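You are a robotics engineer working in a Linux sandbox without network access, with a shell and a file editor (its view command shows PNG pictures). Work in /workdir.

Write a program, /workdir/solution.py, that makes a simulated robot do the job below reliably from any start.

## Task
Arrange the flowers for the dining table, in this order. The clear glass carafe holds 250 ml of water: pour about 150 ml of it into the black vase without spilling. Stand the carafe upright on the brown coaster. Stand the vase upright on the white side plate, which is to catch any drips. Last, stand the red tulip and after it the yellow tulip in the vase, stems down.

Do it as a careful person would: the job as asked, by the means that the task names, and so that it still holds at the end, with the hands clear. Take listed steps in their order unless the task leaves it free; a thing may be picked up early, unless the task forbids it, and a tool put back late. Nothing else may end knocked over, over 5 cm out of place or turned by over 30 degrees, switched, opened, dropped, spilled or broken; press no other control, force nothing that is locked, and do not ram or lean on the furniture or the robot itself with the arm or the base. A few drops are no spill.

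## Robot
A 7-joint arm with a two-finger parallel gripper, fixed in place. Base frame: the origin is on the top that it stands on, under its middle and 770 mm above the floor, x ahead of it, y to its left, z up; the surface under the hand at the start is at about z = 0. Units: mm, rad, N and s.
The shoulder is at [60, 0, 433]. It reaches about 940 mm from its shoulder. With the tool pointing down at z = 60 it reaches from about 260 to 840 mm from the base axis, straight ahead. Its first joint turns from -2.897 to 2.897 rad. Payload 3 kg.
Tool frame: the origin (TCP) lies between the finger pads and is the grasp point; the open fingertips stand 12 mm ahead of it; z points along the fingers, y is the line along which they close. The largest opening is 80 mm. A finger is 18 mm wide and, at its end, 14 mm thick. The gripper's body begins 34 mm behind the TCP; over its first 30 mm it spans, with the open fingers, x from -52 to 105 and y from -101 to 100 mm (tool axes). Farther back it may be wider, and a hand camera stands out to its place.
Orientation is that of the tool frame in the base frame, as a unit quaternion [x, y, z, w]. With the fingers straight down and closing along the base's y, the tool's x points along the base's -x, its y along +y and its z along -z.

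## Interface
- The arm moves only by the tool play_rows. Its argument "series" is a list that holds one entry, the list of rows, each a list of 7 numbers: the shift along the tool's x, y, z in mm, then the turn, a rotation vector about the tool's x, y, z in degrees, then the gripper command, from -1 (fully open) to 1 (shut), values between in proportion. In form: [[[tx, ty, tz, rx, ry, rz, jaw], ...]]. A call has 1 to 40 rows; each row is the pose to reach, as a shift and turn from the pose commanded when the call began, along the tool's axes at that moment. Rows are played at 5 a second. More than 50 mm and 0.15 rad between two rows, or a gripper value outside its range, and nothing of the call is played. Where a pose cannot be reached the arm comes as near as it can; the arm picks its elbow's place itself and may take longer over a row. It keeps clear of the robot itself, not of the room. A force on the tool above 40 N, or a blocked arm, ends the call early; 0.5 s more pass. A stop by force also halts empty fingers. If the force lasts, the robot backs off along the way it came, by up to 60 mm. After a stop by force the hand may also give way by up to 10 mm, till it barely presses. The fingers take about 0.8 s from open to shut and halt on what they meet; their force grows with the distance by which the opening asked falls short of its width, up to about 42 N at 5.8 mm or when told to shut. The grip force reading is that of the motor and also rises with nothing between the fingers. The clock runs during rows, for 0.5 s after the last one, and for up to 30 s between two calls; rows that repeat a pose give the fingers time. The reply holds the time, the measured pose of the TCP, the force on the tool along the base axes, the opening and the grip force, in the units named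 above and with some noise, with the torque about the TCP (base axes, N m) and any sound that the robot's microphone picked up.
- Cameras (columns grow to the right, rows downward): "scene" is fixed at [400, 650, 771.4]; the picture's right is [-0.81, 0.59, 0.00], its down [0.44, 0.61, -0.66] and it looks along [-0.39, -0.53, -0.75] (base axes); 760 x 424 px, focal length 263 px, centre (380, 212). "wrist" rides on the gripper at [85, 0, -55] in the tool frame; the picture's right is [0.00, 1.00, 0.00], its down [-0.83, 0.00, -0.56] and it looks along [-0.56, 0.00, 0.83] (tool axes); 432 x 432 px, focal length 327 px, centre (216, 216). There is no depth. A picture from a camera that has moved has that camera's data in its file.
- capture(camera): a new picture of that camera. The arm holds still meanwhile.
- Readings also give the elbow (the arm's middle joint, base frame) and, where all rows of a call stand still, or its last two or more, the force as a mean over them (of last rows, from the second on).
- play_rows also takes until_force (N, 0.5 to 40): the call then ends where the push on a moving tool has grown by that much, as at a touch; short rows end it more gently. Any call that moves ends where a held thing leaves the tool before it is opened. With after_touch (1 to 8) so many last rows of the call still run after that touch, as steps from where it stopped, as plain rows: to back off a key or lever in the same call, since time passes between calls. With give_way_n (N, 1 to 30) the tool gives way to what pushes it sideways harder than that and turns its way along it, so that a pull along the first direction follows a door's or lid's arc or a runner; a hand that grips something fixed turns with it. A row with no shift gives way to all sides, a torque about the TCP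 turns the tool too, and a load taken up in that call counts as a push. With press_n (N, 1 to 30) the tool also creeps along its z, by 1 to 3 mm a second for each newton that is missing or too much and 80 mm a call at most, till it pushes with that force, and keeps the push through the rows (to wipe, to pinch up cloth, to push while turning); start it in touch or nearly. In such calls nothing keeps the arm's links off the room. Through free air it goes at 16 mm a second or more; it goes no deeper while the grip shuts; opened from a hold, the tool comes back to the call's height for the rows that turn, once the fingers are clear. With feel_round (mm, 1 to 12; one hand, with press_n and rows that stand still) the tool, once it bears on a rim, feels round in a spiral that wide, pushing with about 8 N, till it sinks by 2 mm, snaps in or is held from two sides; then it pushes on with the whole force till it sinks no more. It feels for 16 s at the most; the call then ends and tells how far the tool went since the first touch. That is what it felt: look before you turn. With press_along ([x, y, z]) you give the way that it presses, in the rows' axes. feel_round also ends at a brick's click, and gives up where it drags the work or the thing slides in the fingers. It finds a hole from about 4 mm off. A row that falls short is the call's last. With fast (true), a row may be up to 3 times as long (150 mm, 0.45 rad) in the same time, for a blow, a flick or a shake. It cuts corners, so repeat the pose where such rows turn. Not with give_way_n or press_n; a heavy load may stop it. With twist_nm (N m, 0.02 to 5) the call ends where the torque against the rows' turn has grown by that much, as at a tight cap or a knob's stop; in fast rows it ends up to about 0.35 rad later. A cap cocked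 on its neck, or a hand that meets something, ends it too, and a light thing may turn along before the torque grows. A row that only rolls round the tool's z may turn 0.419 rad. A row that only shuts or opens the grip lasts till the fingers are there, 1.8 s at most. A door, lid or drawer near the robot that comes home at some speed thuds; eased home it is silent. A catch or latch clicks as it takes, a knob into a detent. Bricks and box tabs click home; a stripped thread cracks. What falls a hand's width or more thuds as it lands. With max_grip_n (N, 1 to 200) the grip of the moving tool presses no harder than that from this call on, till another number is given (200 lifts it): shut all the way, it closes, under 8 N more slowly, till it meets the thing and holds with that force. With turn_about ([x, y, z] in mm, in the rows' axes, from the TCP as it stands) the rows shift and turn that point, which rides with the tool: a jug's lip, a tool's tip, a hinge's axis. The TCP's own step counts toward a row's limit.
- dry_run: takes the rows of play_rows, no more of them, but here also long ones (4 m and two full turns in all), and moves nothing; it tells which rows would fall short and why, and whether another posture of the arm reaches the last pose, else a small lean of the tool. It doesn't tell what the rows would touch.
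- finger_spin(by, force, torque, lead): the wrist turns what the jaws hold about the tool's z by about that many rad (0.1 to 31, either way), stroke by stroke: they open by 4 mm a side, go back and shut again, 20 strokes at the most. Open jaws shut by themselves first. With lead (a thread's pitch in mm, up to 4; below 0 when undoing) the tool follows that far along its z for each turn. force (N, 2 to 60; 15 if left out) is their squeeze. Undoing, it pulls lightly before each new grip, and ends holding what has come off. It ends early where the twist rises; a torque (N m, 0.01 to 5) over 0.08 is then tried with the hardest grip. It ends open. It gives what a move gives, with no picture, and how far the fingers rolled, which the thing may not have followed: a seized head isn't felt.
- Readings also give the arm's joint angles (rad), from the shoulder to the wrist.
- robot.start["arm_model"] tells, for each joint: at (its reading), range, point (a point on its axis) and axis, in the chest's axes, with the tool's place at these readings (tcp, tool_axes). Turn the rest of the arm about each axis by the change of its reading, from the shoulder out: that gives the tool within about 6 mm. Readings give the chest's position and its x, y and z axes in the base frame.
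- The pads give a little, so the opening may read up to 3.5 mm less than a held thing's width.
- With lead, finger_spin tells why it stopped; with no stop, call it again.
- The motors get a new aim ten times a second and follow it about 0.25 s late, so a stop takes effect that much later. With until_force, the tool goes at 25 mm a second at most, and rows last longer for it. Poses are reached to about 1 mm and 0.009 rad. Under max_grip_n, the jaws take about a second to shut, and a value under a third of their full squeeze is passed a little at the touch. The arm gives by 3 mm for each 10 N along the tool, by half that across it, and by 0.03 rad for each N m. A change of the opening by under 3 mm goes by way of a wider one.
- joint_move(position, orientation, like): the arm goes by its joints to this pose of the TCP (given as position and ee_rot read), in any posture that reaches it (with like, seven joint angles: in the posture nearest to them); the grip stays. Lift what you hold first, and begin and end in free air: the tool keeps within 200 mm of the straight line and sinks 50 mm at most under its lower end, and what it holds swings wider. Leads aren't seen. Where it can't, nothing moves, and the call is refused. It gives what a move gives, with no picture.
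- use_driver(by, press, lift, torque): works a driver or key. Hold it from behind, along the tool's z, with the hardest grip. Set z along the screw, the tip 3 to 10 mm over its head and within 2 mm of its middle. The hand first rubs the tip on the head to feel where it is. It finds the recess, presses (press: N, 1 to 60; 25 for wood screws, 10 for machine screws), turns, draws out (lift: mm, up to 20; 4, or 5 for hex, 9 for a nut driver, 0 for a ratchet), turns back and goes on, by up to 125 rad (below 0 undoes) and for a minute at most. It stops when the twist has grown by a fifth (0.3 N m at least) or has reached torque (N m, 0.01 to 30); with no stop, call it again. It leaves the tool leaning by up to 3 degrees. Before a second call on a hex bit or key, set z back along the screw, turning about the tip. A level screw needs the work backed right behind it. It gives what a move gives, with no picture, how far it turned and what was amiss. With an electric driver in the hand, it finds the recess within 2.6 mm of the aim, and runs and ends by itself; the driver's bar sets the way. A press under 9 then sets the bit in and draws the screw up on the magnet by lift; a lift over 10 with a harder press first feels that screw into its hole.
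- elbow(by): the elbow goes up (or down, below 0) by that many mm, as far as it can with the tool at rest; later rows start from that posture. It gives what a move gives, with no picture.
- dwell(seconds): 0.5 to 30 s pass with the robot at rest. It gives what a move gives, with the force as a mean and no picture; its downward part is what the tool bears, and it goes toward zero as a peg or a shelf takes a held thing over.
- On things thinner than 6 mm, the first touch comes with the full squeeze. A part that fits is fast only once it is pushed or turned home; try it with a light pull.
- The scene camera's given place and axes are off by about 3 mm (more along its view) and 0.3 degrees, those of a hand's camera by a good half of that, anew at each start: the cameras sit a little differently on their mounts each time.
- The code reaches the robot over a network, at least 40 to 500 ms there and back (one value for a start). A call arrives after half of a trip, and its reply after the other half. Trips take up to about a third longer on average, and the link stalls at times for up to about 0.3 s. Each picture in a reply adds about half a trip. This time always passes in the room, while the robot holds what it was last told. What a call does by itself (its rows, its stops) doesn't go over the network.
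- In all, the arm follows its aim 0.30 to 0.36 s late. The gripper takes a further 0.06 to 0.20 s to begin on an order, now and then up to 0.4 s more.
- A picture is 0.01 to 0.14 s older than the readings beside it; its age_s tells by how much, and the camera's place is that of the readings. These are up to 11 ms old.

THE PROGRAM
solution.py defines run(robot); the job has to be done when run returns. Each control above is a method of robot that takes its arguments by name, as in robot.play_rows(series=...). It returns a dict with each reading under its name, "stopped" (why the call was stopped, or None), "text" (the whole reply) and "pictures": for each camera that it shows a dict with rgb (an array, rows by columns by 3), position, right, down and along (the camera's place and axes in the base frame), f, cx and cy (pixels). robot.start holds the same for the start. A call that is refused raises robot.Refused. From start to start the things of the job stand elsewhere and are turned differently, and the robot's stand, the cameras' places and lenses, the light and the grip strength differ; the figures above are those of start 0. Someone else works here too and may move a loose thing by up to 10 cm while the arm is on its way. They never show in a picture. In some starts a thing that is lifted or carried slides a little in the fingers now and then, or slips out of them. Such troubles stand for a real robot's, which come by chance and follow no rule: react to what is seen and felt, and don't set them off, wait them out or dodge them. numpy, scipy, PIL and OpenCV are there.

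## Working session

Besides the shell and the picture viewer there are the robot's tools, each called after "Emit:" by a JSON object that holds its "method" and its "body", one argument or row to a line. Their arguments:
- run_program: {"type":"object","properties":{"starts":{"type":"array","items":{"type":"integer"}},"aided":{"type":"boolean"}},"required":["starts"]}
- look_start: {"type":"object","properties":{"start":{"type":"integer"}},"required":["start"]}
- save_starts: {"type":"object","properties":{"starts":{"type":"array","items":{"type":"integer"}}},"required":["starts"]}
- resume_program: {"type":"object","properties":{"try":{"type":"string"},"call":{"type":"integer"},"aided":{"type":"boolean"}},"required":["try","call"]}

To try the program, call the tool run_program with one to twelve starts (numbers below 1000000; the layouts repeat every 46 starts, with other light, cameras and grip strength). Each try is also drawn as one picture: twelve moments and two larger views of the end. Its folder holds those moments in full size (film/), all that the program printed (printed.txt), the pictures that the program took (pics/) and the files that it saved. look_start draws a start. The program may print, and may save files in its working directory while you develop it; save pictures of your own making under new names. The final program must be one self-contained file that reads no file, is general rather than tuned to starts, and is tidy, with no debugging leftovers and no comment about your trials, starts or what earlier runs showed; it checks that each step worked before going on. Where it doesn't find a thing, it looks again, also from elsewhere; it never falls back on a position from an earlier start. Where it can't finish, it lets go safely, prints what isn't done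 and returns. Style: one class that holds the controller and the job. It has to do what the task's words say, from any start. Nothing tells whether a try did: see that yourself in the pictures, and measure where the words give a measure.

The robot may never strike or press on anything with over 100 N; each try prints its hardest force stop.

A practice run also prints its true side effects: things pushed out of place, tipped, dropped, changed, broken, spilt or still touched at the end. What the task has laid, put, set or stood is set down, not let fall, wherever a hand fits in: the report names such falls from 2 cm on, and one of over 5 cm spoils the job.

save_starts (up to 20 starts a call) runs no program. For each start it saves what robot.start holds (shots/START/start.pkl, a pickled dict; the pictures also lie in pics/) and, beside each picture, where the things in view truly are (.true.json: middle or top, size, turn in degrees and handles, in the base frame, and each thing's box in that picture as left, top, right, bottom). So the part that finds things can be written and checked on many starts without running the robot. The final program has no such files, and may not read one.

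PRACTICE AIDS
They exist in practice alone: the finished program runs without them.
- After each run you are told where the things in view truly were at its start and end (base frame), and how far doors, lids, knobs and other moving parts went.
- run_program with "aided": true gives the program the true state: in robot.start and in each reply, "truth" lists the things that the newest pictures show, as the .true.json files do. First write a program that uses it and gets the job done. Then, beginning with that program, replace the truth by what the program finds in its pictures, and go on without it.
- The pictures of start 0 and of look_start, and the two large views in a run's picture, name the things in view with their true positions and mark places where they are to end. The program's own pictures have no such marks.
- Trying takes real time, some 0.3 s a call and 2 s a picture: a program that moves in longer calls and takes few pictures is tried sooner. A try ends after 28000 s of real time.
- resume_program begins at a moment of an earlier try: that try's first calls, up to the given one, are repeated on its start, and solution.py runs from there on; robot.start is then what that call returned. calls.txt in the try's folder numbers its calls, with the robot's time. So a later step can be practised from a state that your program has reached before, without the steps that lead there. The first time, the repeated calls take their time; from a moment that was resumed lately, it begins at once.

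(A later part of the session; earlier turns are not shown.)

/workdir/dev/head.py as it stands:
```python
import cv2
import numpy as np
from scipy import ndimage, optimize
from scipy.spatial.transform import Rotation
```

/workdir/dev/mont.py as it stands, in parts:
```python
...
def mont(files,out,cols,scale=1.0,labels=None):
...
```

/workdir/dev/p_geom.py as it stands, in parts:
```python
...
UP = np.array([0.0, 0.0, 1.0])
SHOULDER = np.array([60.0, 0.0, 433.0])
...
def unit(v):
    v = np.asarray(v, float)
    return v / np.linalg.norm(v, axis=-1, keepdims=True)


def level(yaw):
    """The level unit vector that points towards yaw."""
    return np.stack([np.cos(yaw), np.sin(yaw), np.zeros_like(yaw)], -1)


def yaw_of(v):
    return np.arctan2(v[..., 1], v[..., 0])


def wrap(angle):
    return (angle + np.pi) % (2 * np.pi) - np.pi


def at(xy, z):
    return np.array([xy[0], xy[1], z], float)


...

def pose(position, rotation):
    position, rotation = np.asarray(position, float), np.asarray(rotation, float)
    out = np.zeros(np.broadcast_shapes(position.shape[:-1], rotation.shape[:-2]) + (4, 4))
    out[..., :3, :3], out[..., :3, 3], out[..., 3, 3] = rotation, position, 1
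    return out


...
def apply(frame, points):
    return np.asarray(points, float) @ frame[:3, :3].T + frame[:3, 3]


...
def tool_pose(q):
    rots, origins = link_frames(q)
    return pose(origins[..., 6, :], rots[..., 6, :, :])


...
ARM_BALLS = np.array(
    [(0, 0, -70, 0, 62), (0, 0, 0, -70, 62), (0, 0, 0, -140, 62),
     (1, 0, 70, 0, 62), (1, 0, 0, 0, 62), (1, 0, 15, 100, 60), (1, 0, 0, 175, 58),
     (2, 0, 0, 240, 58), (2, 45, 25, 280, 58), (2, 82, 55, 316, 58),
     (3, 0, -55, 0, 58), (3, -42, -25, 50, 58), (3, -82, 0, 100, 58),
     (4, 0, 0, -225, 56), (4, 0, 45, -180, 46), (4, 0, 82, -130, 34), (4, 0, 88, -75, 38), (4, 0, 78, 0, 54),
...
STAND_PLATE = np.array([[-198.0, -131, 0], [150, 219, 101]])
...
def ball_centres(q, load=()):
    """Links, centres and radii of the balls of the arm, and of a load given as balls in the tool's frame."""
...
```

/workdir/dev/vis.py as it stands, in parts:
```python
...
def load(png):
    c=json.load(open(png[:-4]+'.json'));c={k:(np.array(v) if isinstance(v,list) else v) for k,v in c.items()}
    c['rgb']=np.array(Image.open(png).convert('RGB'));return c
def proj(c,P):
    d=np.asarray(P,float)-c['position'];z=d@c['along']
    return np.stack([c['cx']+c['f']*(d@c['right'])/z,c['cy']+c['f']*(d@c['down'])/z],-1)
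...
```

View /workdir/dev/m.png

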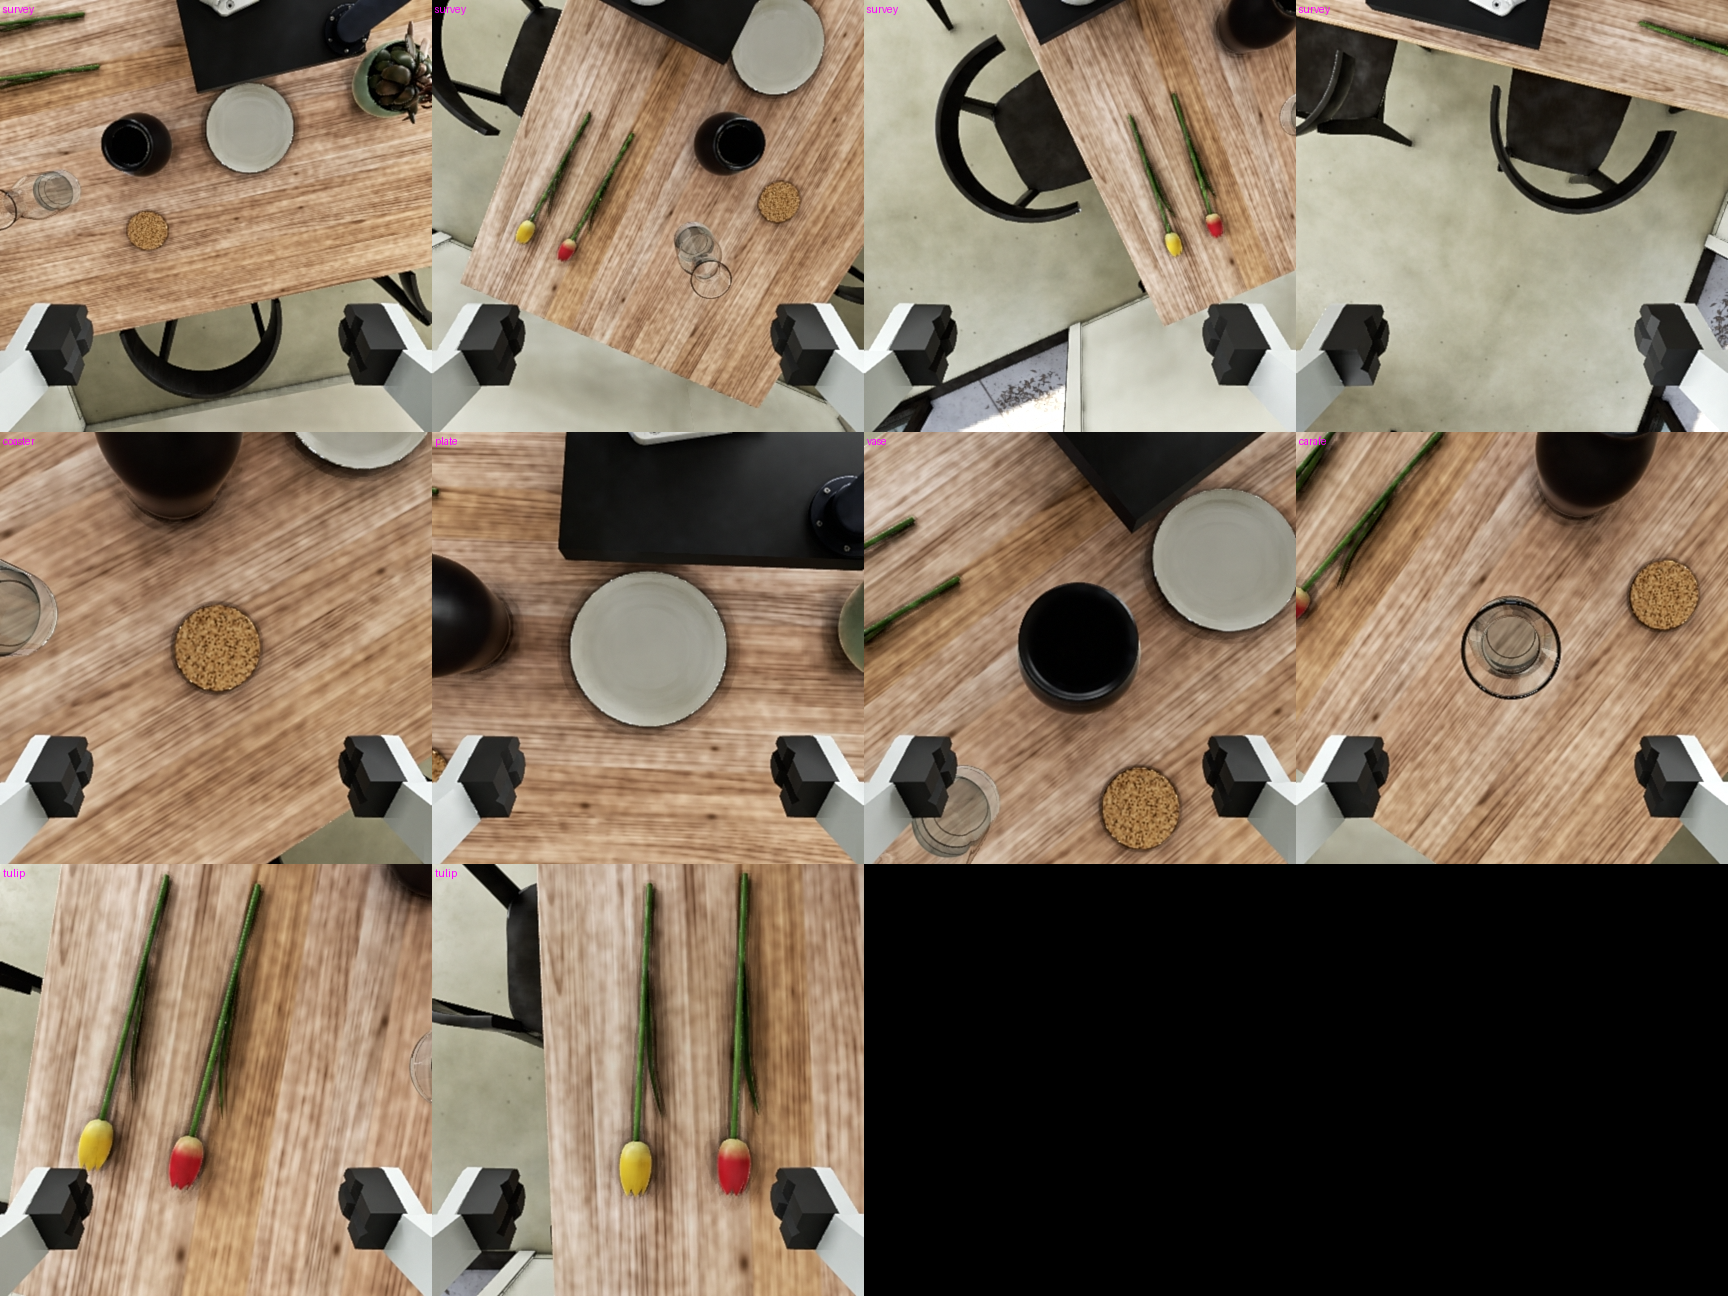

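View /workdir/dev/m0.png

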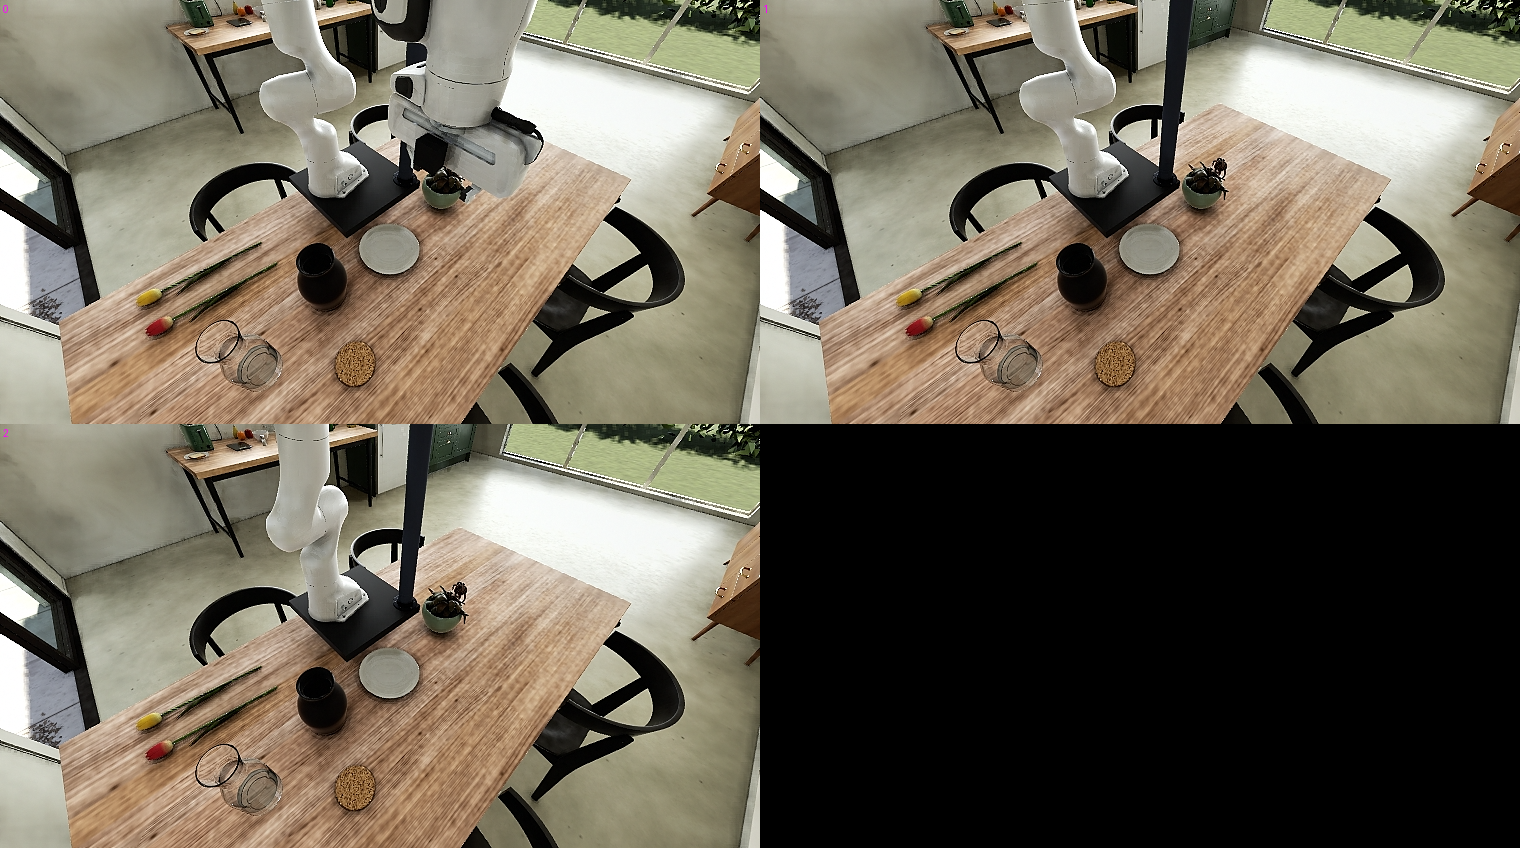

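```bash
cd /workdir && cat > dev/data.py <<'EOF'
import pickle,glob,numpy as np
np.set_printoptions(precision=2,suppress=True,linewidth=200)
def logs():
    out={}
    for f in sorted(glob.glob('runs/009_*/log.pkl')):
        s=int(f.split('start')[1].split('/')[0]);out[s]=pickle.load(open(f,'rb'))
    return dict(sorted(out.items()))
def truth(lst):
    T={};tul=[]
    for t in lst:
        n=t['name']
        if n in('vase','carafe','coaster') and 'centre' in t and n not in T:T[n]=np.array(t['centre'][:2])
        if n=='side plate' and 'plate' not in T:T['plate']=np.array(t.get('top',t.get('centre'))[:2])
        if n=='tulip' and 'yaw' in t and not any(np.hypot(*(np.array(t['centre'][:2])-u['centre'][:2]))<20 for u in tul):tul.append(t)
    for n,t in zip(('red','yellow'),tul):
        a=np.radians(t['yaw']+90);h=np.array([np.cos(a),np.sin(a)]);l=np.array([-h[1],h[0]]);c=np.array(t['centre'][:2])
        T[n]=np.array([c-184*h+10*l,c+117*h-17.5*l])
    return T
def alltruth(L):
    return truth([t for l in L for t in l['truth']]) if len([t for t in L[0]['truth'] if t['name']=='tulip'])>=2 else truth([t for l in L[::-1] for t in l['truth']])
EOF
cat > /tmp/a.py <<'EOF'
import sys;sys.path.insert(0,'dev')
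from data import *;from vis import *
for s,L in logs().items():
    T=alltruth(L)
    for cam in('wrist','scene'):
        rows={}
        for l in L:
            if l['cam']!=cam or (cam=='wrist' and l['tag']!='survey'):continue
            c={k:np.array(v) for k,v in l['pic'].items() if k!='age_s'};im=cv2.GaussianBlur(c['rgb'].astype(np.float32),(0,0),1)
            def g(n,P):
                uv=proj(c,P).astype(int).reshape(-1,2);H,W=im.shape[:2]
                if ((uv>0)&(uv<[W,H if cam=='scene' else 300])).all():rows.setdefault(n,[]).append(np.median(im[uv[:,1],uv[:,0]],0))
            a=np.linspace(0,6.28,20);ring=np.stack([np.cos(a),np.sin(a),0*a],1)
            g('cork',np.r_[T['coaster'],6]+25*ring);g('plate',np.r_[T['plate'],6]+45*ring);g('vase',np.r_[T['vase'],100]+25*ring)
            g('wood',np.r_[T['coaster'],0]+80*ring);g('wood',np.r_[T['red'].mean(0),0]+55*ring)
            for n in('red','yellow'):
                d=T[n][1]-T[n][0];d/=np.linalg.norm(d);g(n,np.r_[T[n][1]+38*d,18]+4*ring)
            g('stem',np.r_[T['red'][0]*.4+T['red'][1]*.6,10]+1*ring)
        out=f'{s:2d} {cam} '
        for n in('wood','cork','plate','vase','red','yellow','stem'):
            if n in rows:
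                v=np.log(np.median(rows[n],0)+8);out+=f'{n[:2]} {np.exp(v[1])-8:3.0f} {v[0]-v[1]:5.2f} {v[1]-v[2]:5.2f} | '
        print(out)
EOF
python3 /tmp/a.py
```

```text
 1 wrist wo 141  0.20  0.31 | co 116  0.29  0.48 | pl 160  0.01  0.08 | va   2 -0.01  0.03 | re  33  1.48 -0.17 | ye 177  0.15  1.22 | st  91 -0.17  0.66 | 
 1 scene wo 121  0.25  0.25 | co  98  0.32  0.49 | pl 146  0.01  0.09 | va   5  0.11  0.11 | re  19  1.58 -0.11 | ye 124  0.25  1.46 | st  41 -0.01  0.40 | 
 3 wrist wo 136  0.22  0.25 | co 132  0.25  0.42 | pl 195  0.01  0.02 | va   5  0.13  0.07 | re  24  1.55 -0.20 | ye 160  0.18  1.24 | st  96 -0.04  0.47 | 
 3 scene wo 118  0.28  0.30 | co 106  0.33  0.49 | pl 178  0.02  0.04 | va   5  0.17  0.03 | re  22  1.67 -0.19 | ye 139  0.23  1.36 | st 101 -0.20  0.48 | 
 6 wrist wo 125  0.27  0.20 | co  99  0.36  0.51 | pl 191  0.04  0.03 | va   3  0.09  0.00 | re  21  1.59 -0.18 | ye 139  0.23  1.33 | st  89 -0.05  0.48 | 
 6 scene wo 109  0.22  0.21 | co 102  0.29  0.45 | pl 194 -0.02  0.01 | va   8  0.06 -0.04 | re  27  1.50 -0.23 | ye 146  0.19  1.33 | st  90 -0.17  0.51 | 
10 wrist wo 141  0.21  0.27 | co 135  0.26  0.42 | pl 183  0.00  0.04 | va   2  0.03 -0.02 | re  31  1.51 -0.17 | ye 172  0.17  1.23 | st  95 -0.22  0.58 | 
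10 scene wo 120  0.24  0.27 | co 105  0.30  0.46 | pl 159 -0.01  0.04 | va   7  0.05 -0.03 | re  24  1.53 -0.14 | ye 147  0.20  1.32 | st  70 -0.26  0.65 | 
12 wrist wo 134  0.23  0.31 | co 130  0.26  0.44 | pl 185 -0.01  0.03 | va   8  0.13  0.06 | re  28  1.51 -0.10 | ye 156  0.19  1.30 | st  73 -0.24  0.77 | 
12 scene wo 114  0.25  0.30 | co 108  0.31  0.49 | pl  21 -0.00  0.06 | va   9  0.06 -0.02 | re  22  1.66 -0.19 | ye 147  0.21  1.39 | st  78 -0.06  0.48 | 
14 wrist wo 110  0.25  0.27 | co  86  0.29  0.46 | pl 168 -0.00  0.03 | va   3  0.15  0.05 | ye 137  0.18  1.17 | st  83 -0.17  0.63 | 
14 scene wo 120  0.25  0.27 | co  87  0.31  0.44 | pl 204 -0.02  0.02 | va   4  0.10  0.03 | re  14  1.87 -0.28 | ye 132  0.25  1.28 | st  60 -0.10  0.60 | 
15 wrist wo 130  0.21  0.21 | co 104  0.28  0.46 | pl 190 -0.02  0.02 | va   6  0.02 -0.04 | re  40  1.15 -0.01 | st  90 -0.03  0.43 | 
15 scene wo 115  0.21  0.24 | co  95  0.28  0.48 | pl 177 -0.03  0.02 | va  55 -0.05 -0.05 | re  53  0.95  0.14 | ye 162  0.10  1.05 | st  71 -0.33  0.74 | 
16 wrist wo 124  0.20  0.26 | co  98  0.28  0.49 | pl 175 -0.03  0.03 | va   8  0.15  0.02 | st  63 -0.13  0.62 | 
16 scene wo  99  0.26  0.31 | co  78  0.32  0.52 | pl 157 -0.00  0.05 | va   1 -0.00  0.02 | re   8  1.86 -0.13 | ye  92  0.28  1.50 | st  56  0.02  0.48 | 
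20 wrist wo 139  0.25  0.32 | co 149  0.27  0.43 | pl 202  0.02  0.03 | va  13  0.15  0.08 | re  35  1.52 -0.15 | ye 185  0.17  1.18 | st  96 -0.15  0.62 | 
20 scene wo 129  0.19  0.23 | co 114  0.24  0.43 | pl 184 -0.06 -0.02 | va  10  0.04 -0.01 | re  28  1.54 -0.23 | ye 183  0.10  1.26 | st  75 -0.07  0.48 | 
24 wrist wo 157  0.22  0.22 | co 144  0.27  0.42 | pl 190  0.00  0.04 | va  11  0.21  0.05 | re  34  1.51 -0.19 | ye 190  0.17  1.16 | st  87 -0.20  0.63 | 
24 scene wo 104  0.24  0.22 | co 111  0.31  0.41 | pl 150  0.01  0.01 | va   8  0.12 -0.00 | re  37  1.19 -0.06 | ye 139  0.21  0.90 | st  89  0.10  0.14 | 
30 wrist wo 154  0.25  0.29 | co 145  0.29  0.46 | pl 217  0.02  0.05 | va  11  0.20  0.12 | re  23  1.63 -0.12 | ye 156  0.25  1.40 | st  74 -0.14  0.69 | 
30 scene wo 139  0.16  0.26 | co 119  0.23  0.44 | pl 207 -0.08  0.00 | va   6  0.00  0.04 | re  24  1.48 -0.19 | ye 149  0.14  1.30 | st  60 -0.37  0.80 | 
33 wrist wo 147  0.17  0.18 | co 117  0.24  0.43 | pl 191 -0.02  0.01 | va   7  0.10 -0.07 | re  29  1.45 -0.17 | st  71 -0.15  0.60 | 
33 scene wo 107  0.21  0.22 | co  79  0.29  0.46 | pl 164 -0.02  0.04 | va  41 -0.06 -0.04 | re  86  0.51  0.28 | ye 166  0.09  0.78 | st  62 -0.01  0.42 | 
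```

```bash
cd /workdir && cat > dev/p_vision.py <<'EOF'

# ---------------------------------------------------------------- the things

# Round things: (radius, height) of their outline, and the upright cylinders (radius, bottom, top) that hold them.
OUTLINES = {"vase": [(48, 0), (56, 12), (64, 50), (67, 70), (67, 90), (64, 110), (47, 198)],
            "plate": [(60, 0), (100, 19)],
            "coaster": [(50, 6)],
            "carafe": [(46, 30)]}
POSTS = {"vase": [(68, 0, 120), (57, 120, 150), (47, 150, 199)],
         "carafe": [(49, 0, 140), (38, 140, 250)],
         "plate": [(100, 0, 20)]}
VASE_TOP, CARAFE_TOP, CARAFE_RIM = 199.0, 249.0, 36.0
TULIPS = ("red tulip", "yellow tulip")
STEM, HEAD = 302.0, 65.0


# ---------------------------------------------------------------- seeing

def ramp(x, low, high):
    return np.clip((x - low) / (high - low), 0, 1)


def circle(radius, z=0.0, count=24):
    return radius * level(np.arange(count) * 2 * np.pi / count) + z * UP


def grid(middle, reach, step):
    """Places on a level grid, within reach of middle."""
    x, y = (step * np.mgrid[-(reach // step):reach // step + 1, -(reach // step):reach // step + 1]).reshape(2, -1)
    return (np.stack([x, y, 0 * x], 1)[np.hypot(x, y) <= reach] + middle).astype(np.float32)


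def pixels(view, points):
    """Columns, rows and depths of points in a view."""
    x, y, depth = np.moveaxis((np.asarray(points, np.float32) - view["eye"]) @ view["axes"], -1, 0)
    scale = view["f"] / np.maximum(depth, 1)
    return view["cx"] - 0.5 + x * scale, view["cy"] - 0.5 + y * scale, depth


def make_view(picture, joints, opening, load=()):
    """A picture as maps of how much each pixel looks like each thing, with the robot itself blanked out."""
    view = {key: float(picture[key]) for key in ("f", "cx", "cy")}
    view["eye"] = np.float32(picture["position"])
    view["axes"] = np.float32([picture["right"], picture["down"], picture["along"]]).T
    red, green, blue = np.log(cv2.GaussianBlur(np.float32(picture["rgb"]), (0, 0), 0.6) + 8).transpose(2, 0, 1)
    warm, tan, bright = red - green, green - blue, green - np.log(np.float32(130))
    woody = (warm > 0.1) & (warm < 0.4) & (tan > 0.1) & (tan < 0.45) & (bright > -0.9)
    if woody.mean() > 0.04:
        warm = warm - 0.8 * (np.median(warm[woody]) - 0.225)
        tan = tan - 0.8 * (np.median(tan[woody]) - 0.26)
        bright = bright - np.median(bright[woody])
    lit, plain = ramp(bright, -1.2, -0.8), ramp(warm, 0.6, 0.45) * ramp(tan, 0.9, 0.7) * ramp(warm, 0.08, 0.14)
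    stem = ramp(tan - 2 * warm, 0.15, 0.6) * ramp(warm, 0.2, 0.05) * ramp(tan, 0.15, 0.3) * ramp(bright, -2.2, -1.7)
    view["maps"] = {
        "wood": plain * lit,
        "plate": ramp(warm + tan, 0.38, 0.2) * ramp(warm, -0.2, -0.12) * ramp(bright, -0.55, -0.2),
        "vase": ramp(bright, -0.55, -1.15) * (1 - stem) * ramp(warm, 0.9, 0.7),
        "coaster": 2 * ramp(tan, 0.15, 0.55) * plain,
        "carafe": ramp(warm, 0.24, 0.1) * lit,
        "rim": ramp(cv2.morphologyEx(bright, cv2.MORPH_BLACKHAT, np.ones((7, 7))), 0.1, 0.6),
        "stem": stem,
        "red tulip": ramp(warm, 0.55, 0.9) * ramp(tan, 0.45, 0.25),
        "yellow tulip": ramp(tan, 0.65, 0.95) * ramp(warm, -0.05, 0.05) * ramp(warm, 0.55, 0.4) * lit}
    view["hidden"] = robot_mask(view, bright.shape, joints, opening, load)
    return view


def robot_mask(view, shape, joints, opening, load):
    """The pixels that show the robot, its stand or its load."""
    def box(low, high):
        return low + np.indices((2, 2, 2)).reshape(3, -1).T * np.subtract(high, low)

    tool = tool_pose(joints)
    solids = [box(STAND_PLATE[0] + 70 * UP, STAND_PLATE[1])]
    solids += [np.r_[circle(radius, z), circle(radius, min(z + 50, top))] + [x, y, 0]
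               for x, y, radius, bottom, top in STAND_POSTS for z in range(bottom, min(top, 700), 50)]
    solids += [apply(tool, box([-13, side * (opening / 2 - 1), -40], [13, side * (opening / 2 + 28), 14])) for side in (1, -1)]
    link, centres, radii = ball_centres(joints, load)
    on_hand = np.linalg.norm(view["eye"] - tool[:3, 3]) < 120
    for i, (centre, radius) in enumerate(zip(centres, radii)):
        if not (on_hand and link[i] == 6 and i < len(ARM_BALLS)):
            sight = unit(centre - view["eye"])
            solids.append(centre + (radius + 8) * unit(np.cross(circle(1) @ view["axes"].T, sight)))
    mask = np.zeros(shape, np.uint8)
    for solid in solids:
        u, v, depth = pixels(view, solid)
        if (depth > 10).sum() > 2:
            cv2.fillConvexPoly(mask, cv2.convexHull(np.int32(np.c_[u, v][depth > 10].round())), 1)
    return mask > 0


def sample(view, kind, points):
    """The values of one of the maps at rows of points; NaN where the view doesn't show them."""
    u, v, depth = pixels(view, points)
    source = np.where(view["hidden"], np.nan, view["maps"][kind]).astype(np.float32)
    u, v = np.where(depth > 10, u, -9).reshape(-1, u.shape[-1]), v.reshape(-1, u.shape[-1])
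    parts = [cv2.remap(source, u[i:i + 30000], v[i:i + 30000], cv2.INTER_LINEAR, borderValue=np.nan)
             for i in range(0, len(u), 30000)]
    return np.concatenate(parts).reshape(depth.shape)


def mean_seen(values, share=0.5):
    """Row means over what is seen; NaN where less than that share is."""
    seen = np.isfinite(values).sum(-1)
    return np.where(seen >= share * values.shape[-1], np.nansum(values, -1) / np.maximum(seen, 1), np.nan)


def outline(name, places, eye, count):
    """Points on the outline of a round thing at each place as seen from eye, and the outward directions there."""
    radius, z = np.float32(OUTLINES[name]).T
    sight = unit(places + z.mean() * UP - eye)[:, None]
    side = unit(np.cross(sight, [0.01, 0.003, 1]))
    ring = circle(1, count=count)
    out = across = np.float32(ring[:, :1] * side + ring[:, 1:2] * np.cross(sight, side))
    sight, foot = np.float32(sight), (places - eye)[:, None]
    for _ in range(2):
        flat = np.hypot(out[..., :1], out[..., 1:2]) + 1e-6
        best = (radius * flat + z * out[..., 2:]).argmax(-1)[..., None]
        points = np.concatenate([radius[best] * out[..., :2] / flat, z[best]], -1)
        out = across - sight * ((foot + points) * across).sum(-1, keepdims=True) / ((foot + points) * sight).sum(-1, keepdims=True)
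    return places[:, None] + points, out


def likeness(view, name, places, slack):
    """For each place, how well the view shows the thing within slack of it: about 1 if so, NaN if it can't tell."""
    score = np.full(len(places), np.nan)
    shown = np.isfinite(sample(view, "wood", places[:, None] + np.float32(circle(40, 20, 3)))).any(1)
    if not shown.any():
        return score
    places = np.float32(places[shown])
    count = 20 if slack > 4 else 48
    if name in TULIPS:
        head, around = (places[:, None] + circle(radius, 18, 8) for radius in (9, 55))
        score[shown] = mean_seen(sample(view, name, head)) - mean_seen(sample(view, name, around))
        return score
    edge, out = outline(name, places, view["eye"], count)
    inside = sample(view, name, edge - slack * out)
    step = inside - sample(view, name, edge + slack * out)
    core = mean_seen(sample(view, name, 0.55 * edge + 0.45 * edge.mean(1, keepdims=True)))
    if name == "carafe":
        rings = [sample(view, "rim", places[:, None] + circle(CARAFE_RIM + offset, CARAFE_TOP, count))
                 for offset in (0, -slack / 2, slack / 2, -slack - 5, slack + 5)]
        line = (np.max(rings[:3], 0) + rings[0]) / 2 - np.minimum(rings[3], rings[4])
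        water = np.nan_to_num(ramp(mean_seen(step), -0.05, 0.25) * ramp(core, 0.1, 0.4), nan=0.5)
        score[shown] = 1.3 * mean_seen(line) * (0.5 + 0.5 * water)
    elif name == "coaster":
        worst = np.fmin.reduce(mean_seen(step.reshape(len(step), 4, -1)), 1)
        score[shown] = 0.75 * (mean_seen(step) + np.minimum(worst, 0.7)) * ramp(core, 0.9, 1.3)
    else:
        score[shown] = mean_seen(step) * ramp(core, 0.3, 0.75)
    return score


def evidence(views, name, places, slack):
    """The views' joint vote for the thing at each place: above 0 where more speaks for it than against it."""
    votes = np.array([likeness(view, name, places, slack) for view in views]) - 0.25
    return np.nansum(np.where(votes < 0, 0.5 * votes, votes), 0)


def pinpoint(views, name, guess, reach):
    """The place within reach of guess where the views show the thing best, and their vote for it."""
    places = grid(guess, reach, 5)
    votes = evidence(views, name, places, 8)
    vote, places = votes.max(), grid(places[votes.argmax()], 12, 1.5)
    votes = evidence(views, name, places, 3.5)
    weights = np.maximum(votes - votes.max() + 0.15 * np.ptp(votes), 0) + 1e-9
    return weights @ places / weights.sum(), vote


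def stem_points(base, yaw, along, aside=0.0):
    """Points of a lying tulip whose head begins at base and points towards yaw."""
    along, yaw = np.asarray(along, float)[:, None], np.asarray(yaw)
    line = along * level(yaw)[..., None, :] + aside * level(yaw + np.pi / 2)[..., None, :]
    return np.asarray(base)[..., None, :] * [1, 1, 0] + line + (16 + along * 12.5 / STEM) * UP


def trace_tulip(views, name, head):
    """From the place of a lying tulip's head: where its stem meets the head, its heading, and how green the stem is."""
    def shown(kind, bases, yaws, along, aside=0.0):
        values = np.concatenate([sample(view, kind, stem_points(bases, yaws, along, aside)) for view in views], -1)
        return np.nan_to_num(mean_seen(values, 0.1))

    def fit(bases, yaws):
        score = 0
        for along in (np.arange(-24, -3, 3), np.arange(-200, -24, 8), np.arange(-STEM + 3, -200, 6)):
            score += shown("stem", bases, yaws, along) - sum(shown("stem", bases, yaws, along, s) for s in (-7, 7)) / 4
        for s in (-6, 0, 6):
            score += (shown(name, bases, yaws, np.arange(8, 58, 4), s) - shown("wood", bases, yaws, np.arange(3, 58, 4), s)) / 6
        score -= 0.5 * (shown("stem", bases, yaws, [2, 4, 6, 9]) + shown("stem", bases, yaws, -STEM - np.array([2, 4, 6, 9])))
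        return score + 0.5 * (shown("stem", bases, yaws, [-2, -4, -6]) + shown("stem", bases, yaws, -STEM + np.array([2, 4, 6])))

    yaws = np.radians(np.arange(0, 360, 0.7))
    yaw = yaws[shown("stem", head - 35 * level(yaws), yaws, np.arange(-STEM, 0, 6)).argmax()]
    base = head - 35 * level(yaw)
    for size in (3.0, 1.0):
        along, near, far = size * np.mgrid[-5:6, -3:4, -4:5].reshape(3, -1)
        bases = base + along[:, None] * level(yaw) + near[:, None] * level(yaw + np.pi / 2)
        yaws = yaw + (near - far) / STEM
        scores = fit(bases, yaws)
        weights = np.maximum(scores - scores.max() + 0.12, 0)
        base, yaw = weights @ bases / weights.sum(), weights @ yaws / weights.sum()
    return at(base, 0), yaw, float(shown("stem", base[None], np.array([yaw]), np.arange(-STEM, 0, 6))[0])
EOF
cat > dev/ev1.py <<'EOF'
import sys,time;sys.path.insert(0,'dev')
from data import *
exec(open('dev/head.py').read()+open('dev/p_geom.py').read()+open('dev/p_vision.py').read())
G=grid(at(SHOULDER,0),1000,8)
for s,L in logs().items():
    if len(sys.argv)>1 and str(s) not in sys.argv[1:]:continue
    T=alltruth(L);t0=time.time()
    V=[make_view(l['pic'],l['q'],l['width']) for l in L if l['tag']=='survey']
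    out=f'{s:2d} '
    for n in('vase','plate','coaster','carafe')+TULIPS:
        if n in TULIPS:
            a,b=T[n.split()[0]];p=b+38*(b-a)/302
        else:p=T[n]
        e=evidence(V,n,G,8);d=np.hypot(*(G[:,:2]-p).T)
        k=np.where(d>60,e,-9).argmax()
        out+=f'{n[:4]} {e[d<20].max():.2f}/{e[k]:.2f} ({G[k,0]:.0f},{G[k,1]:.0f}) | '
    print(out,f'{time.time()-t0:.1f}s',flush=True)
EOF
python3 dev/ev1.py
```

```text
 1 vase 2.27/0.48 (-132,808) | plat 2.98/0.63 (-412,840) | coas 4.27/1.34 (148,128) | cara 1.19/0.53 (-508,-440) | red  3.00/0.00 (-884,-328) | yell 3.00/0.00 (-884,-328) |  4.0s
 3 vase 2.58/0.01 (852,-216) | plat 2.86/0.34 (364,856) | coas 5.43/0.06 (100,472) | cara 1.28/0.53 (908,344) | red  2.53/0.00 (-812,-488) | yell 2.25/0.00 (-812,-488) |  3.8s
 6 vase 2.31/0.20 (852,-216) | plat 3.11/0.13 (908,-328) | coas 4.60/0.00 (-940,0) | cara 1.39/0.39 (708,400) | red  2.25/0.00 (-940,0) | yell 2.25/0.00 (-940,0) |  3.5s
10 vase 2.61/0.12 (100,-400) | plat 3.74/0.12 (268,800) | coas 4.07/0.52 (156,16) | cara 0.21/0.36 (68,320) | red  3.00/0.00 (-940,0) | yell 3.00/0.00 (-940,0) |  3.0s
12 vase 2.99/0.28 (-484,56) | plat 1.44/0.41 (-108,-176) | coas 3.81/0.94 (140,32) | cara 1.33/0.51 (-60,456) | red  3.75/0.00 (-908,-248) | yell 3.75/0.00 (-908,-248) |  3.6s
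14 vase 2.60/0.35 (-236,216) | plat 3.23/0.48 (756,-248) | coas 3.58/0.35 (684,224) | cara 1.41/0.50 (100,-112) | red  2.25/0.00 (-940,0) | yell 3.00/0.00 (-940,0) |  3.4s
15 vase 2.47/0.36 (-236,280) | plat 2.88/0.28 (268,-856) | coas 5.81/0.19 (588,-472) | cara 0.51/0.36 (-164,-360) | red  2.81/0.00 (-940,0) | yell 2.22/0.00 (-940,0) |  3.4s
16 vase 2.62/0.00 (-940,0) | plat 3.59/0.56 (828,368) | coas 4.59/0.77 (476,568) | cara 1.13/0.30 (652,48) | red  2.25/0.00 (-940,0) | yell 1.50/0.00 (-940,0) |  3.2s
20 vase 2.99/0.13 (92,-400) | plat 3.43/0.27 (276,824) | coas 2.93/0.46 (140,32) | cara -0.01/0.31 (60,312) | red  3.00/0.00 (-940,0) | yell 3.00/0.00 (-940,0) |  3.0s
24 vase 2.62/0.56 (-276,272) | plat 2.99/0.38 (252,-224) | coas 3.91/0.12 (156,120) | cara 0.56/0.60 (-220,288) | red  2.93/0.00 (-940,0) | yell 2.69/0.00 (-940,0) |  3.2s
30 vase 2.07/0.00 (-940,0) | plat 2.90/0.15 (404,832) | coas 6.03/0.20 (492,424) | cara 1.91/0.84 (804,320) | red  3.00/0.00 (-940,0) | yell 2.25/0.00 (-940,0) |  3.0s
33 vase 2.52/0.38 (124,176) | plat 3.51/0.31 (-356,40) | coas 7.23/0.00 (-940,0) | cara 1.17/0.54 (84,-384) | red  2.40/0.00 (-940,0) | yell 1.47/0.00 (-940,0) |  3.3s
```

```bash
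cd /workdir && cat > /tmp/a.py <<'EOF'
import sys,time;sys.path.insert(0,'dev')
from data import *;from mont import mont
exec(open('dev/head.py').read()+open('dev/p_geom.py').read()+open('dev/p_vision.py').read())
LL=logs();ims=[];labs=[]
for s in (10,15,20,24,3):
    L=LL[s];T=alltruth(L);p=at(T['carafe'],0);n=0
    for l in L:
        if l['tag']!='survey':continue
        v=make_view(l['pic'],l['q'],l['width']);u,w,d=pixels(v,p+140*UP)
        H,W=v['hidden'].shape
        if not(0<u<W and 0<w<H) or n>=4:continue
        n+=1
        sc=np.nanmax(np.r_[-9,likeness(v,'carafe',grid(p,12,3),8)])
        M=np.float32([[1.6,0,105-1.6*u],[0,1.6,105-1.6*w]])
        a=cv2.warpAffine(np.where(v['hidden'][...,None],l['pic']['rgb']//2,l['pic']['rgb']),M,(210,210),flags=cv2.INTER_CUBIC)
        b=cv2.warpAffine(np.uint8(255*np.dstack([v['maps']['rim'],v['maps']['rim'],v['maps']['carafe']])),M,(210,210))
        ims.append(np.hstack([a,b]));labs.append(f'{s} {l["cam"]} {sc:.2f}')
    while n<4:ims.append(ims[-1]*0);labs.append('');n+=1
mont(ims,'dev/m.png',4,1.0,labs)
EOF
python3 /tmp/a.py
```

```text
(no output)
```

View /workdir/dev/m.png

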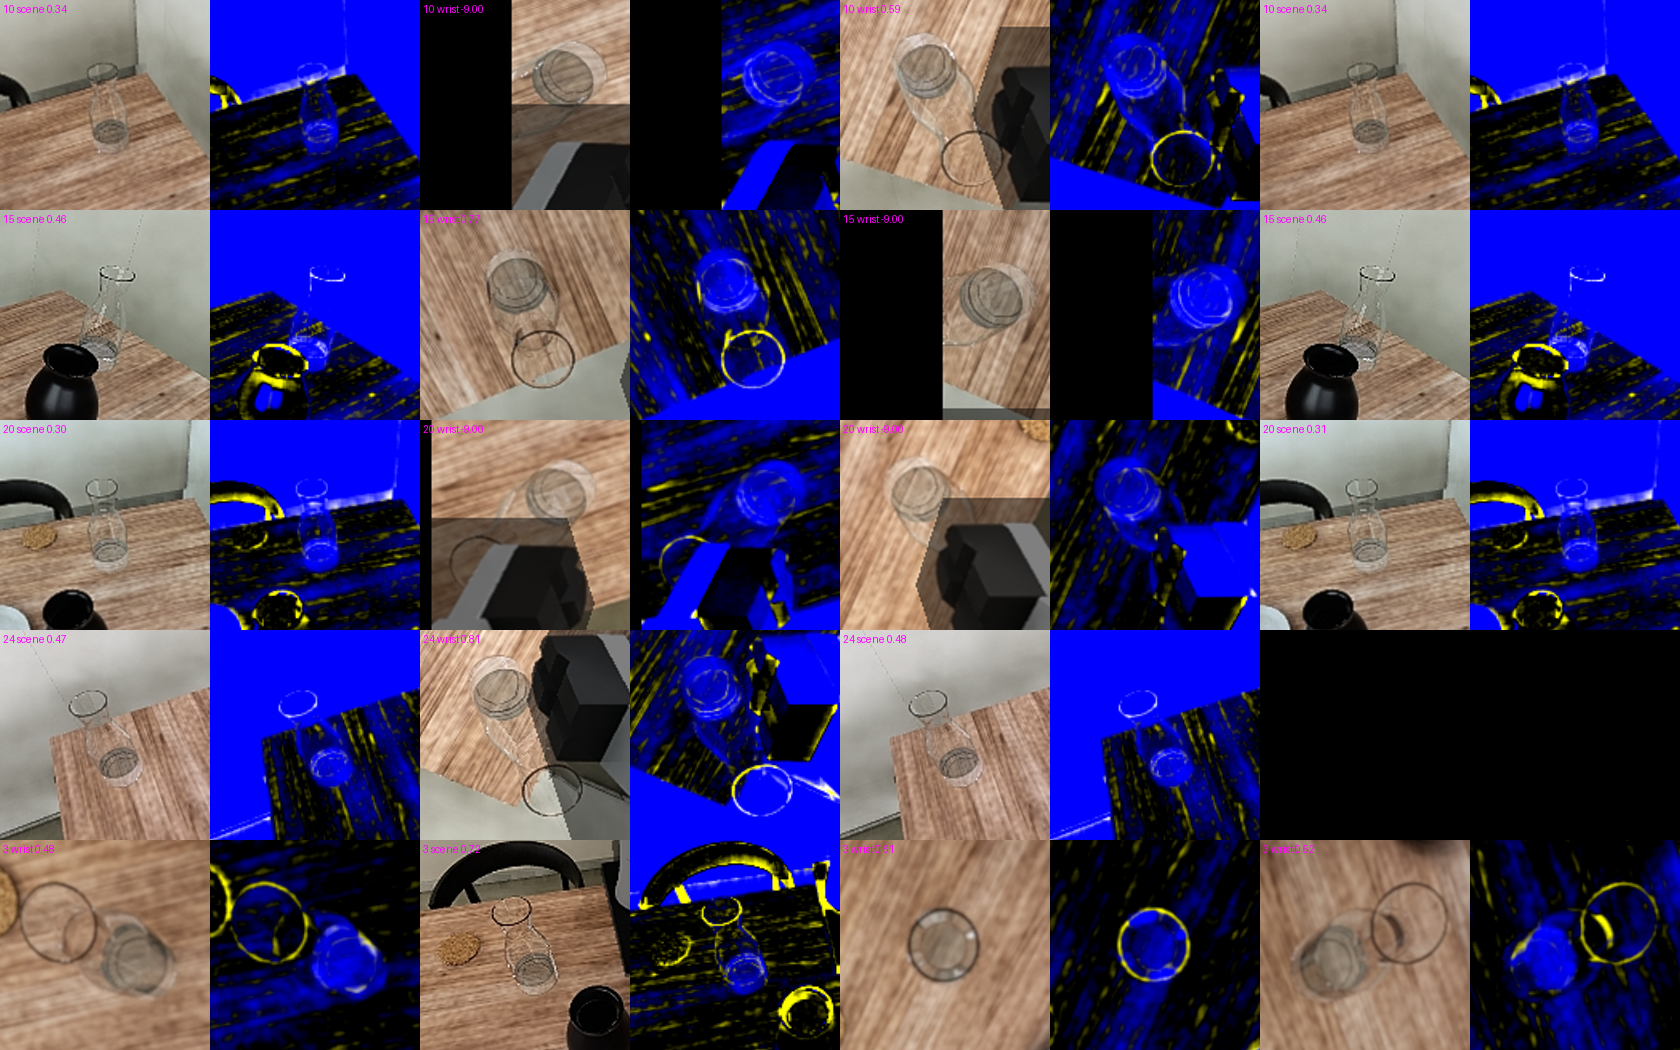

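```bash
cd /workdir && python3 - <<'EOF'
s=open('dev/p_vision.py').read()
a=s.index('    edge, out = outline(name, places, view["eye"], count)');b=s.index('def evidence')
s=s[:a]+'''    edge, out = outline(name, places, view["eye"], count)
    apart = 12 if name == "carafe" else slack
    step = sample(view, name, edge - apart * out) - sample(view, name, edge + apart * out)
    all_round = (mean_seen(step) + np.fmin.reduce(mean_seen(step.reshape(len(step), 4, -1)), 1)) / 2
    core = mean_seen(sample(view, name, (edge + edge.mean(1, keepdims=True)) / 2))
    if name == "carafe":
        rings = [sample(view, "rim", places[:, None] + circle(CARAFE_RIM + offset, CARAFE_TOP, count))
                 for offset in (0, -slack / 2, slack / 2, -slack - 5, slack + 5)]
        line = mean_seen((np.max(rings[:3], 0) + rings[0]) / 2 - np.minimum(rings[3], rings[4]))
        water = ramp(all_round, 0.05, 0.5) * ramp(core, 0.25, 0.55)
        score[shown] = 0.6 * water + np.nan_to_num(line, nan=0.1) * (0.3 + 0.5 * water) if slack > 4 else 1.3 * line
    elif name == "coaster":
        score[shown] = 1.2 * all_round * ramp(core, 0.9, 1.3)
    else:
        score[shown] = mean_seen(step) * ramp(core, 0.3, 0.75)
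    return score


'''+s[b:]
s=s.replace('box([-13, side * (opening / 2 - 1), -40], [13, side * (opening / 2 + 28), 14])) for side in (1, -1)]','''box([-11, side * (opening / 2 - 2), near], [11, side * (opening / 2 + thick), far]))
               for side in (1, -1) for thick, near, far in ((16, -14, 14), (28, -32, -8))]''')
open('dev/p_vision.py','w').write(s)
EOF
python3 dev/ev1.py
cat > dev/ev2.py <<'EOF'
import sys,time;sys.path.insert(0,'dev')
from data import *;from mont import mont
exec(open('dev/head.py').read()+open('dev/p_geom.py').read()+open('dev/p_vision.py').read())
rng=np.random.default_rng(0);ims=[]
for s,L in logs().items():
    T=alltruth(L);t0=time.time();out=f'{s:2d} '
    for l in L:
        if l['tag'] in('start','survey'):continue
        v=make_view(l['pic'],l['q'],l['width']);n=l['tag']
        if n=='tulip':
            c=v['eye']+v['axes'][:,2]*380
            k=min(('red','yellow'),key=lambda k:np.hypot(*(T[k].mean(0)-c[:2])));a,b=T[k];h=(b-a)/np.linalg.norm(b-a)
            G=grid(at(b,0),150,5);e=evidence([v],k+' tulip',G,8);w=np.maximum(e-e.max()+.1,0);p=w@G/w.sum()
            base,yaw,g=trace_tulip([v],k+' tulip',p);d=base[:2]-b
            out+=f'{k[0]} {d@h:4.1f} {h[0]*d[1]-h[1]*d[0]:4.1f} {np.degrees(wrap(yaw-yaw_of(h))):4.1f} g{g:.2f}| '
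        else:
            p,vote=pinpoint([v],n,at(T[n]+rng.normal(0,30,2),0),130);d=p[:2]-T[n]
            out+=f'{n[:3]} {d[0]:4.1f} {d[1]:4.1f} v{vote:.2f}| '
    ims.append(np.where(v['hidden'][...,None],l['pic']['rgb']//2,l['pic']['rgb']))
    print(out,f'{time.time()-t0:.1f}s',flush=True)
mont(ims[:4],'dev/m.png',4)
EOF
python3 dev/ev2.py
```

```text
 1 vase 2.27/0.48 (-132,808) | plat 2.98/0.63 (-412,840) | coas 3.67/0.92 (148,128) | cara 1.98/0.84 (156,792) | red  3.00/0.00 (-884,-328) | yell 3.00/0.00 (-884,-328) |  4.4s
 3 vase 2.58/0.01 (852,-216) | plat 2.86/0.34 (364,856) | coas 4.29/0.08 (100,464) | cara 1.68/1.21 (916,336) | red  2.53/0.00 (-812,-488) | yell 2.25/0.00 (-812,-488) |  4.3s
 6 vase 2.31/0.20 (852,-216) | plat 2.92/0.13 (908,-328) | coas 4.11/0.00 (-940,0) | cara 1.21/0.63 (172,-200) | red  2.25/0.00 (-940,0) | yell 2.25/0.00 (-940,0) |  3.8s
10 vase 2.61/0.13 (-4,376) | plat 3.74/0.16 (268,800) | coas 3.22/0.24 (140,32) | cara 0.56/0.74 (140,856) | red  3.00/0.00 (-940,0) | yell 3.00/0.00 (-940,0) |  3.2s
12 vase 2.99/0.21 (-500,72) | plat 1.44/0.41 (-108,-176) | coas 2.85/0.59 (140,32) | cara 1.49/0.99 (-148,-136) | red  3.75/0.00 (-908,-248) | yell 3.75/0.00 (-908,-248) |  4.0s
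14 vase 2.60/0.35 (-236,216) | plat 3.23/0.48 (756,-248) | coas 2.69/0.06 (684,224) | cara 1.79/0.86 (-508,112) | red  2.25/0.00 (-940,0) | yell 3.00/0.00 (-940,0) |  3.8s
15 vase 2.47/0.36 (-236,280) | plat 2.88/0.28 (268,-856) | coas 5.32/0.00 (-940,0) | cara 1.49/0.86 (-36,-96) | red  2.81/0.00 (-940,0) | yell 2.22/0.00 (-940,0) |  3.9s
16 vase 2.62/0.00 (-940,0) | plat 3.59/0.56 (828,368) | coas 4.12/0.38 (476,568) | cara 1.59/0.86 (-172,200) | red  2.25/0.00 (-940,0) | yell 1.50/0.00 (-940,0) |  3.6s
20 vase 2.99/0.13 (92,-400) | plat 3.43/0.33 (276,824) | coas 2.17/0.27 (140,32) | cara 0.69/0.56 (828,256) | red  3.00/0.00 (-940,0) | yell 3.00/0.00 (-940,0) |  3.4s
24 vase 2.62/0.47 (-276,272) | plat 2.99/0.38 (252,-224) | coas 3.25/0.06 (148,112) | cara 1.00/0.61 (364,776) | red  2.93/0.00 (-940,0) | yell 2.69/0.00 (-940,0) |  3.5s
30 vase 2.07/0.00 (-940,0) | plat 2.90/0.17 (404,832) | coas 5.04/0.06 (492,424) | cara 1.14/0.64 (196,-224) | red  3.00/0.00 (-940,0) | yell 2.25/0.00 (-940,0) |  3.3s
33 vase 2.52/0.17 (140,176) | plat 3.51/0.31 (-356,40) | coas 6.58/0.00 (-940,0) | cara 1.93/0.80 (756,-640) | red  2.40/0.00 (-940,0) | yell 1.47/0.00 (-940,0) |  3.4s
 1 coa -0.2 -0.3 v1.16| pla -0.3 -0.8 v0.75| vas -0.4 -1.6 v0.74| car -0.8 -0.7 v0.32| r  1.7  0.5  0.1 g1.00| y  1.4  0.7 -0.1 g1.00|  0.2s
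 3 coa  0.0 -3.6 v0.93| pla  1.7 -1.0 v0.75| vas  2.1 -1.2 v0.58| car  1.1 -1.5 v0.14| r  0.5  0.2 -0.0 g1.00| y  0.3  1.1 -0.1 g0.99|  0.2s
 6 coa -1.8 -0.4 v1.31| pla -1.9  0.8 v0.74| vas -2.5 -1.0 v0.60| car -1.6 -0.6 v0.41| r  4.6  1.0 -0.1 g0.99| y  4.4  1.8 -0.2 g0.99|  0.2s
10 coa  0.1 -0.2 v0.87| pla  0.2  0.8 v0.75| vas  1.0 -0.6 v0.72| car  2.9 68.9 v0.07| r  2.4 -0.2 -0.0 g1.00| y  1.9 -1.6 -0.5 g1.00|  0.2s
12 coa -0.3 -1.9 v0.93| pla -0.5 -0.9 v0.75| vas  0.1 -3.3 v0.75| car  1.5 -0.2 v0.50| r  1.8 -1.4  0.0 g1.00| y  1.5 -0.2 -0.0 g1.00|  0.2s
14 coa -1.0  5.2 v0.99| pla  0.8 -0.1 v0.75| vas  0.1  0.5 v0.63| car  1.2 -0.0 v0.41| r  3.6 -1.0 -0.2 g1.00| y  3.1 -0.7 -0.3 g1.00|  0.2s
15 coa  1.7  2.1 v1.21| pla  1.8 -0.2 v0.74| vas  1.9  0.8 v0.70| car  1.2 -0.8 v0.84| r  4.9 -0.8 -0.1 g1.00| y  4.2 -0.3 -0.2 g1.00|  0.2s
16 coa  0.5  1.2 v1.25| pla  1.8 -0.8 v0.75| vas  0.9 -0.2 v0.70| car  1.2 -1.0 v0.32| r  3.8 -0.9 -0.1 g1.00| y  2.9 -0.3 -0.3 g1.00|  0.2s
20 coa  0.5  1.9 v0.84| pla -1.8  0.7 v0.75| vas -1.2  0.8 v0.69| car  1.6  2.0 v0.33| r  2.7  2.6  0.1 g1.00| y  3.0  2.5 -0.1 g1.00|  0.2s
24 coa  1.5 -2.2 v1.04| pla  2.3 -1.6 v0.75| vas  0.5 -2.8 v0.69| car  2.5  2.7 v0.51| r  2.2  1.1  0.3 g0.99| y  2.1  1.7  0.1 g0.99|  0.2s
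30 coa  2.1  0.4 v0.99| pla  0.8 -1.3 v0.75| vas  0.8 -0.0 v0.75| car -2.1 -1.7 v0.27| r  1.3 -0.2 -0.1 g1.00| y  0.8  0.7 -0.1 g1.00|  0.2s
33 coa  0.6 -1.2 v1.33| pla -0.0 -2.0 v0.75| vas  2.1 -0.4 v0.67| car  1.0 -0.4 v0.64| r  4.8  0.8  0.1 g1.00| y  4.9  0.9 -0.1 g0.99|  0.2s
```

```bash
cd /workdir && cat > /tmp/a.py <<'EOF'
import sys,time;sys.path.insert(0,'dev')
from data import *;from mont import mont
exec(open('dev/head.py').read()+open('dev/p_geom.py').read()+open('dev/p_vision.py').read())
LL=logs();ims=[];labs=[]
for s,L in LL.items():
    T=alltruth(L);p=at(T['carafe'],0);n=0
    for l in L:
        if l['tag']!='carafe':continue
        v=make_view(l['pic'],l['q'],l['width']);u,w,d=pixels(v,p+200*UP)
        M=np.float32([[1.3,0,105-1.3*u],[0,1.3,105-1.3*w]])
        a=cv2.warpAffine(np.where(v['hidden'][...,None],l['pic']['rgb']//2,l['pic']['rgb']),M,(210,210),flags=cv2.INTER_CUBIC)
        b=cv2.warpAffine(np.uint8(255*np.dstack([v['maps']['rim'],v['maps']['rim'],v['maps']['carafe']])),M,(210,210))
        ims.append(np.hstack([a,b]));labs.append(f'{s}')
mont(ims,'dev/m.png',4,1.0,labs)
EOF
python3 /tmp/a.py
```

```text
(no output)
```

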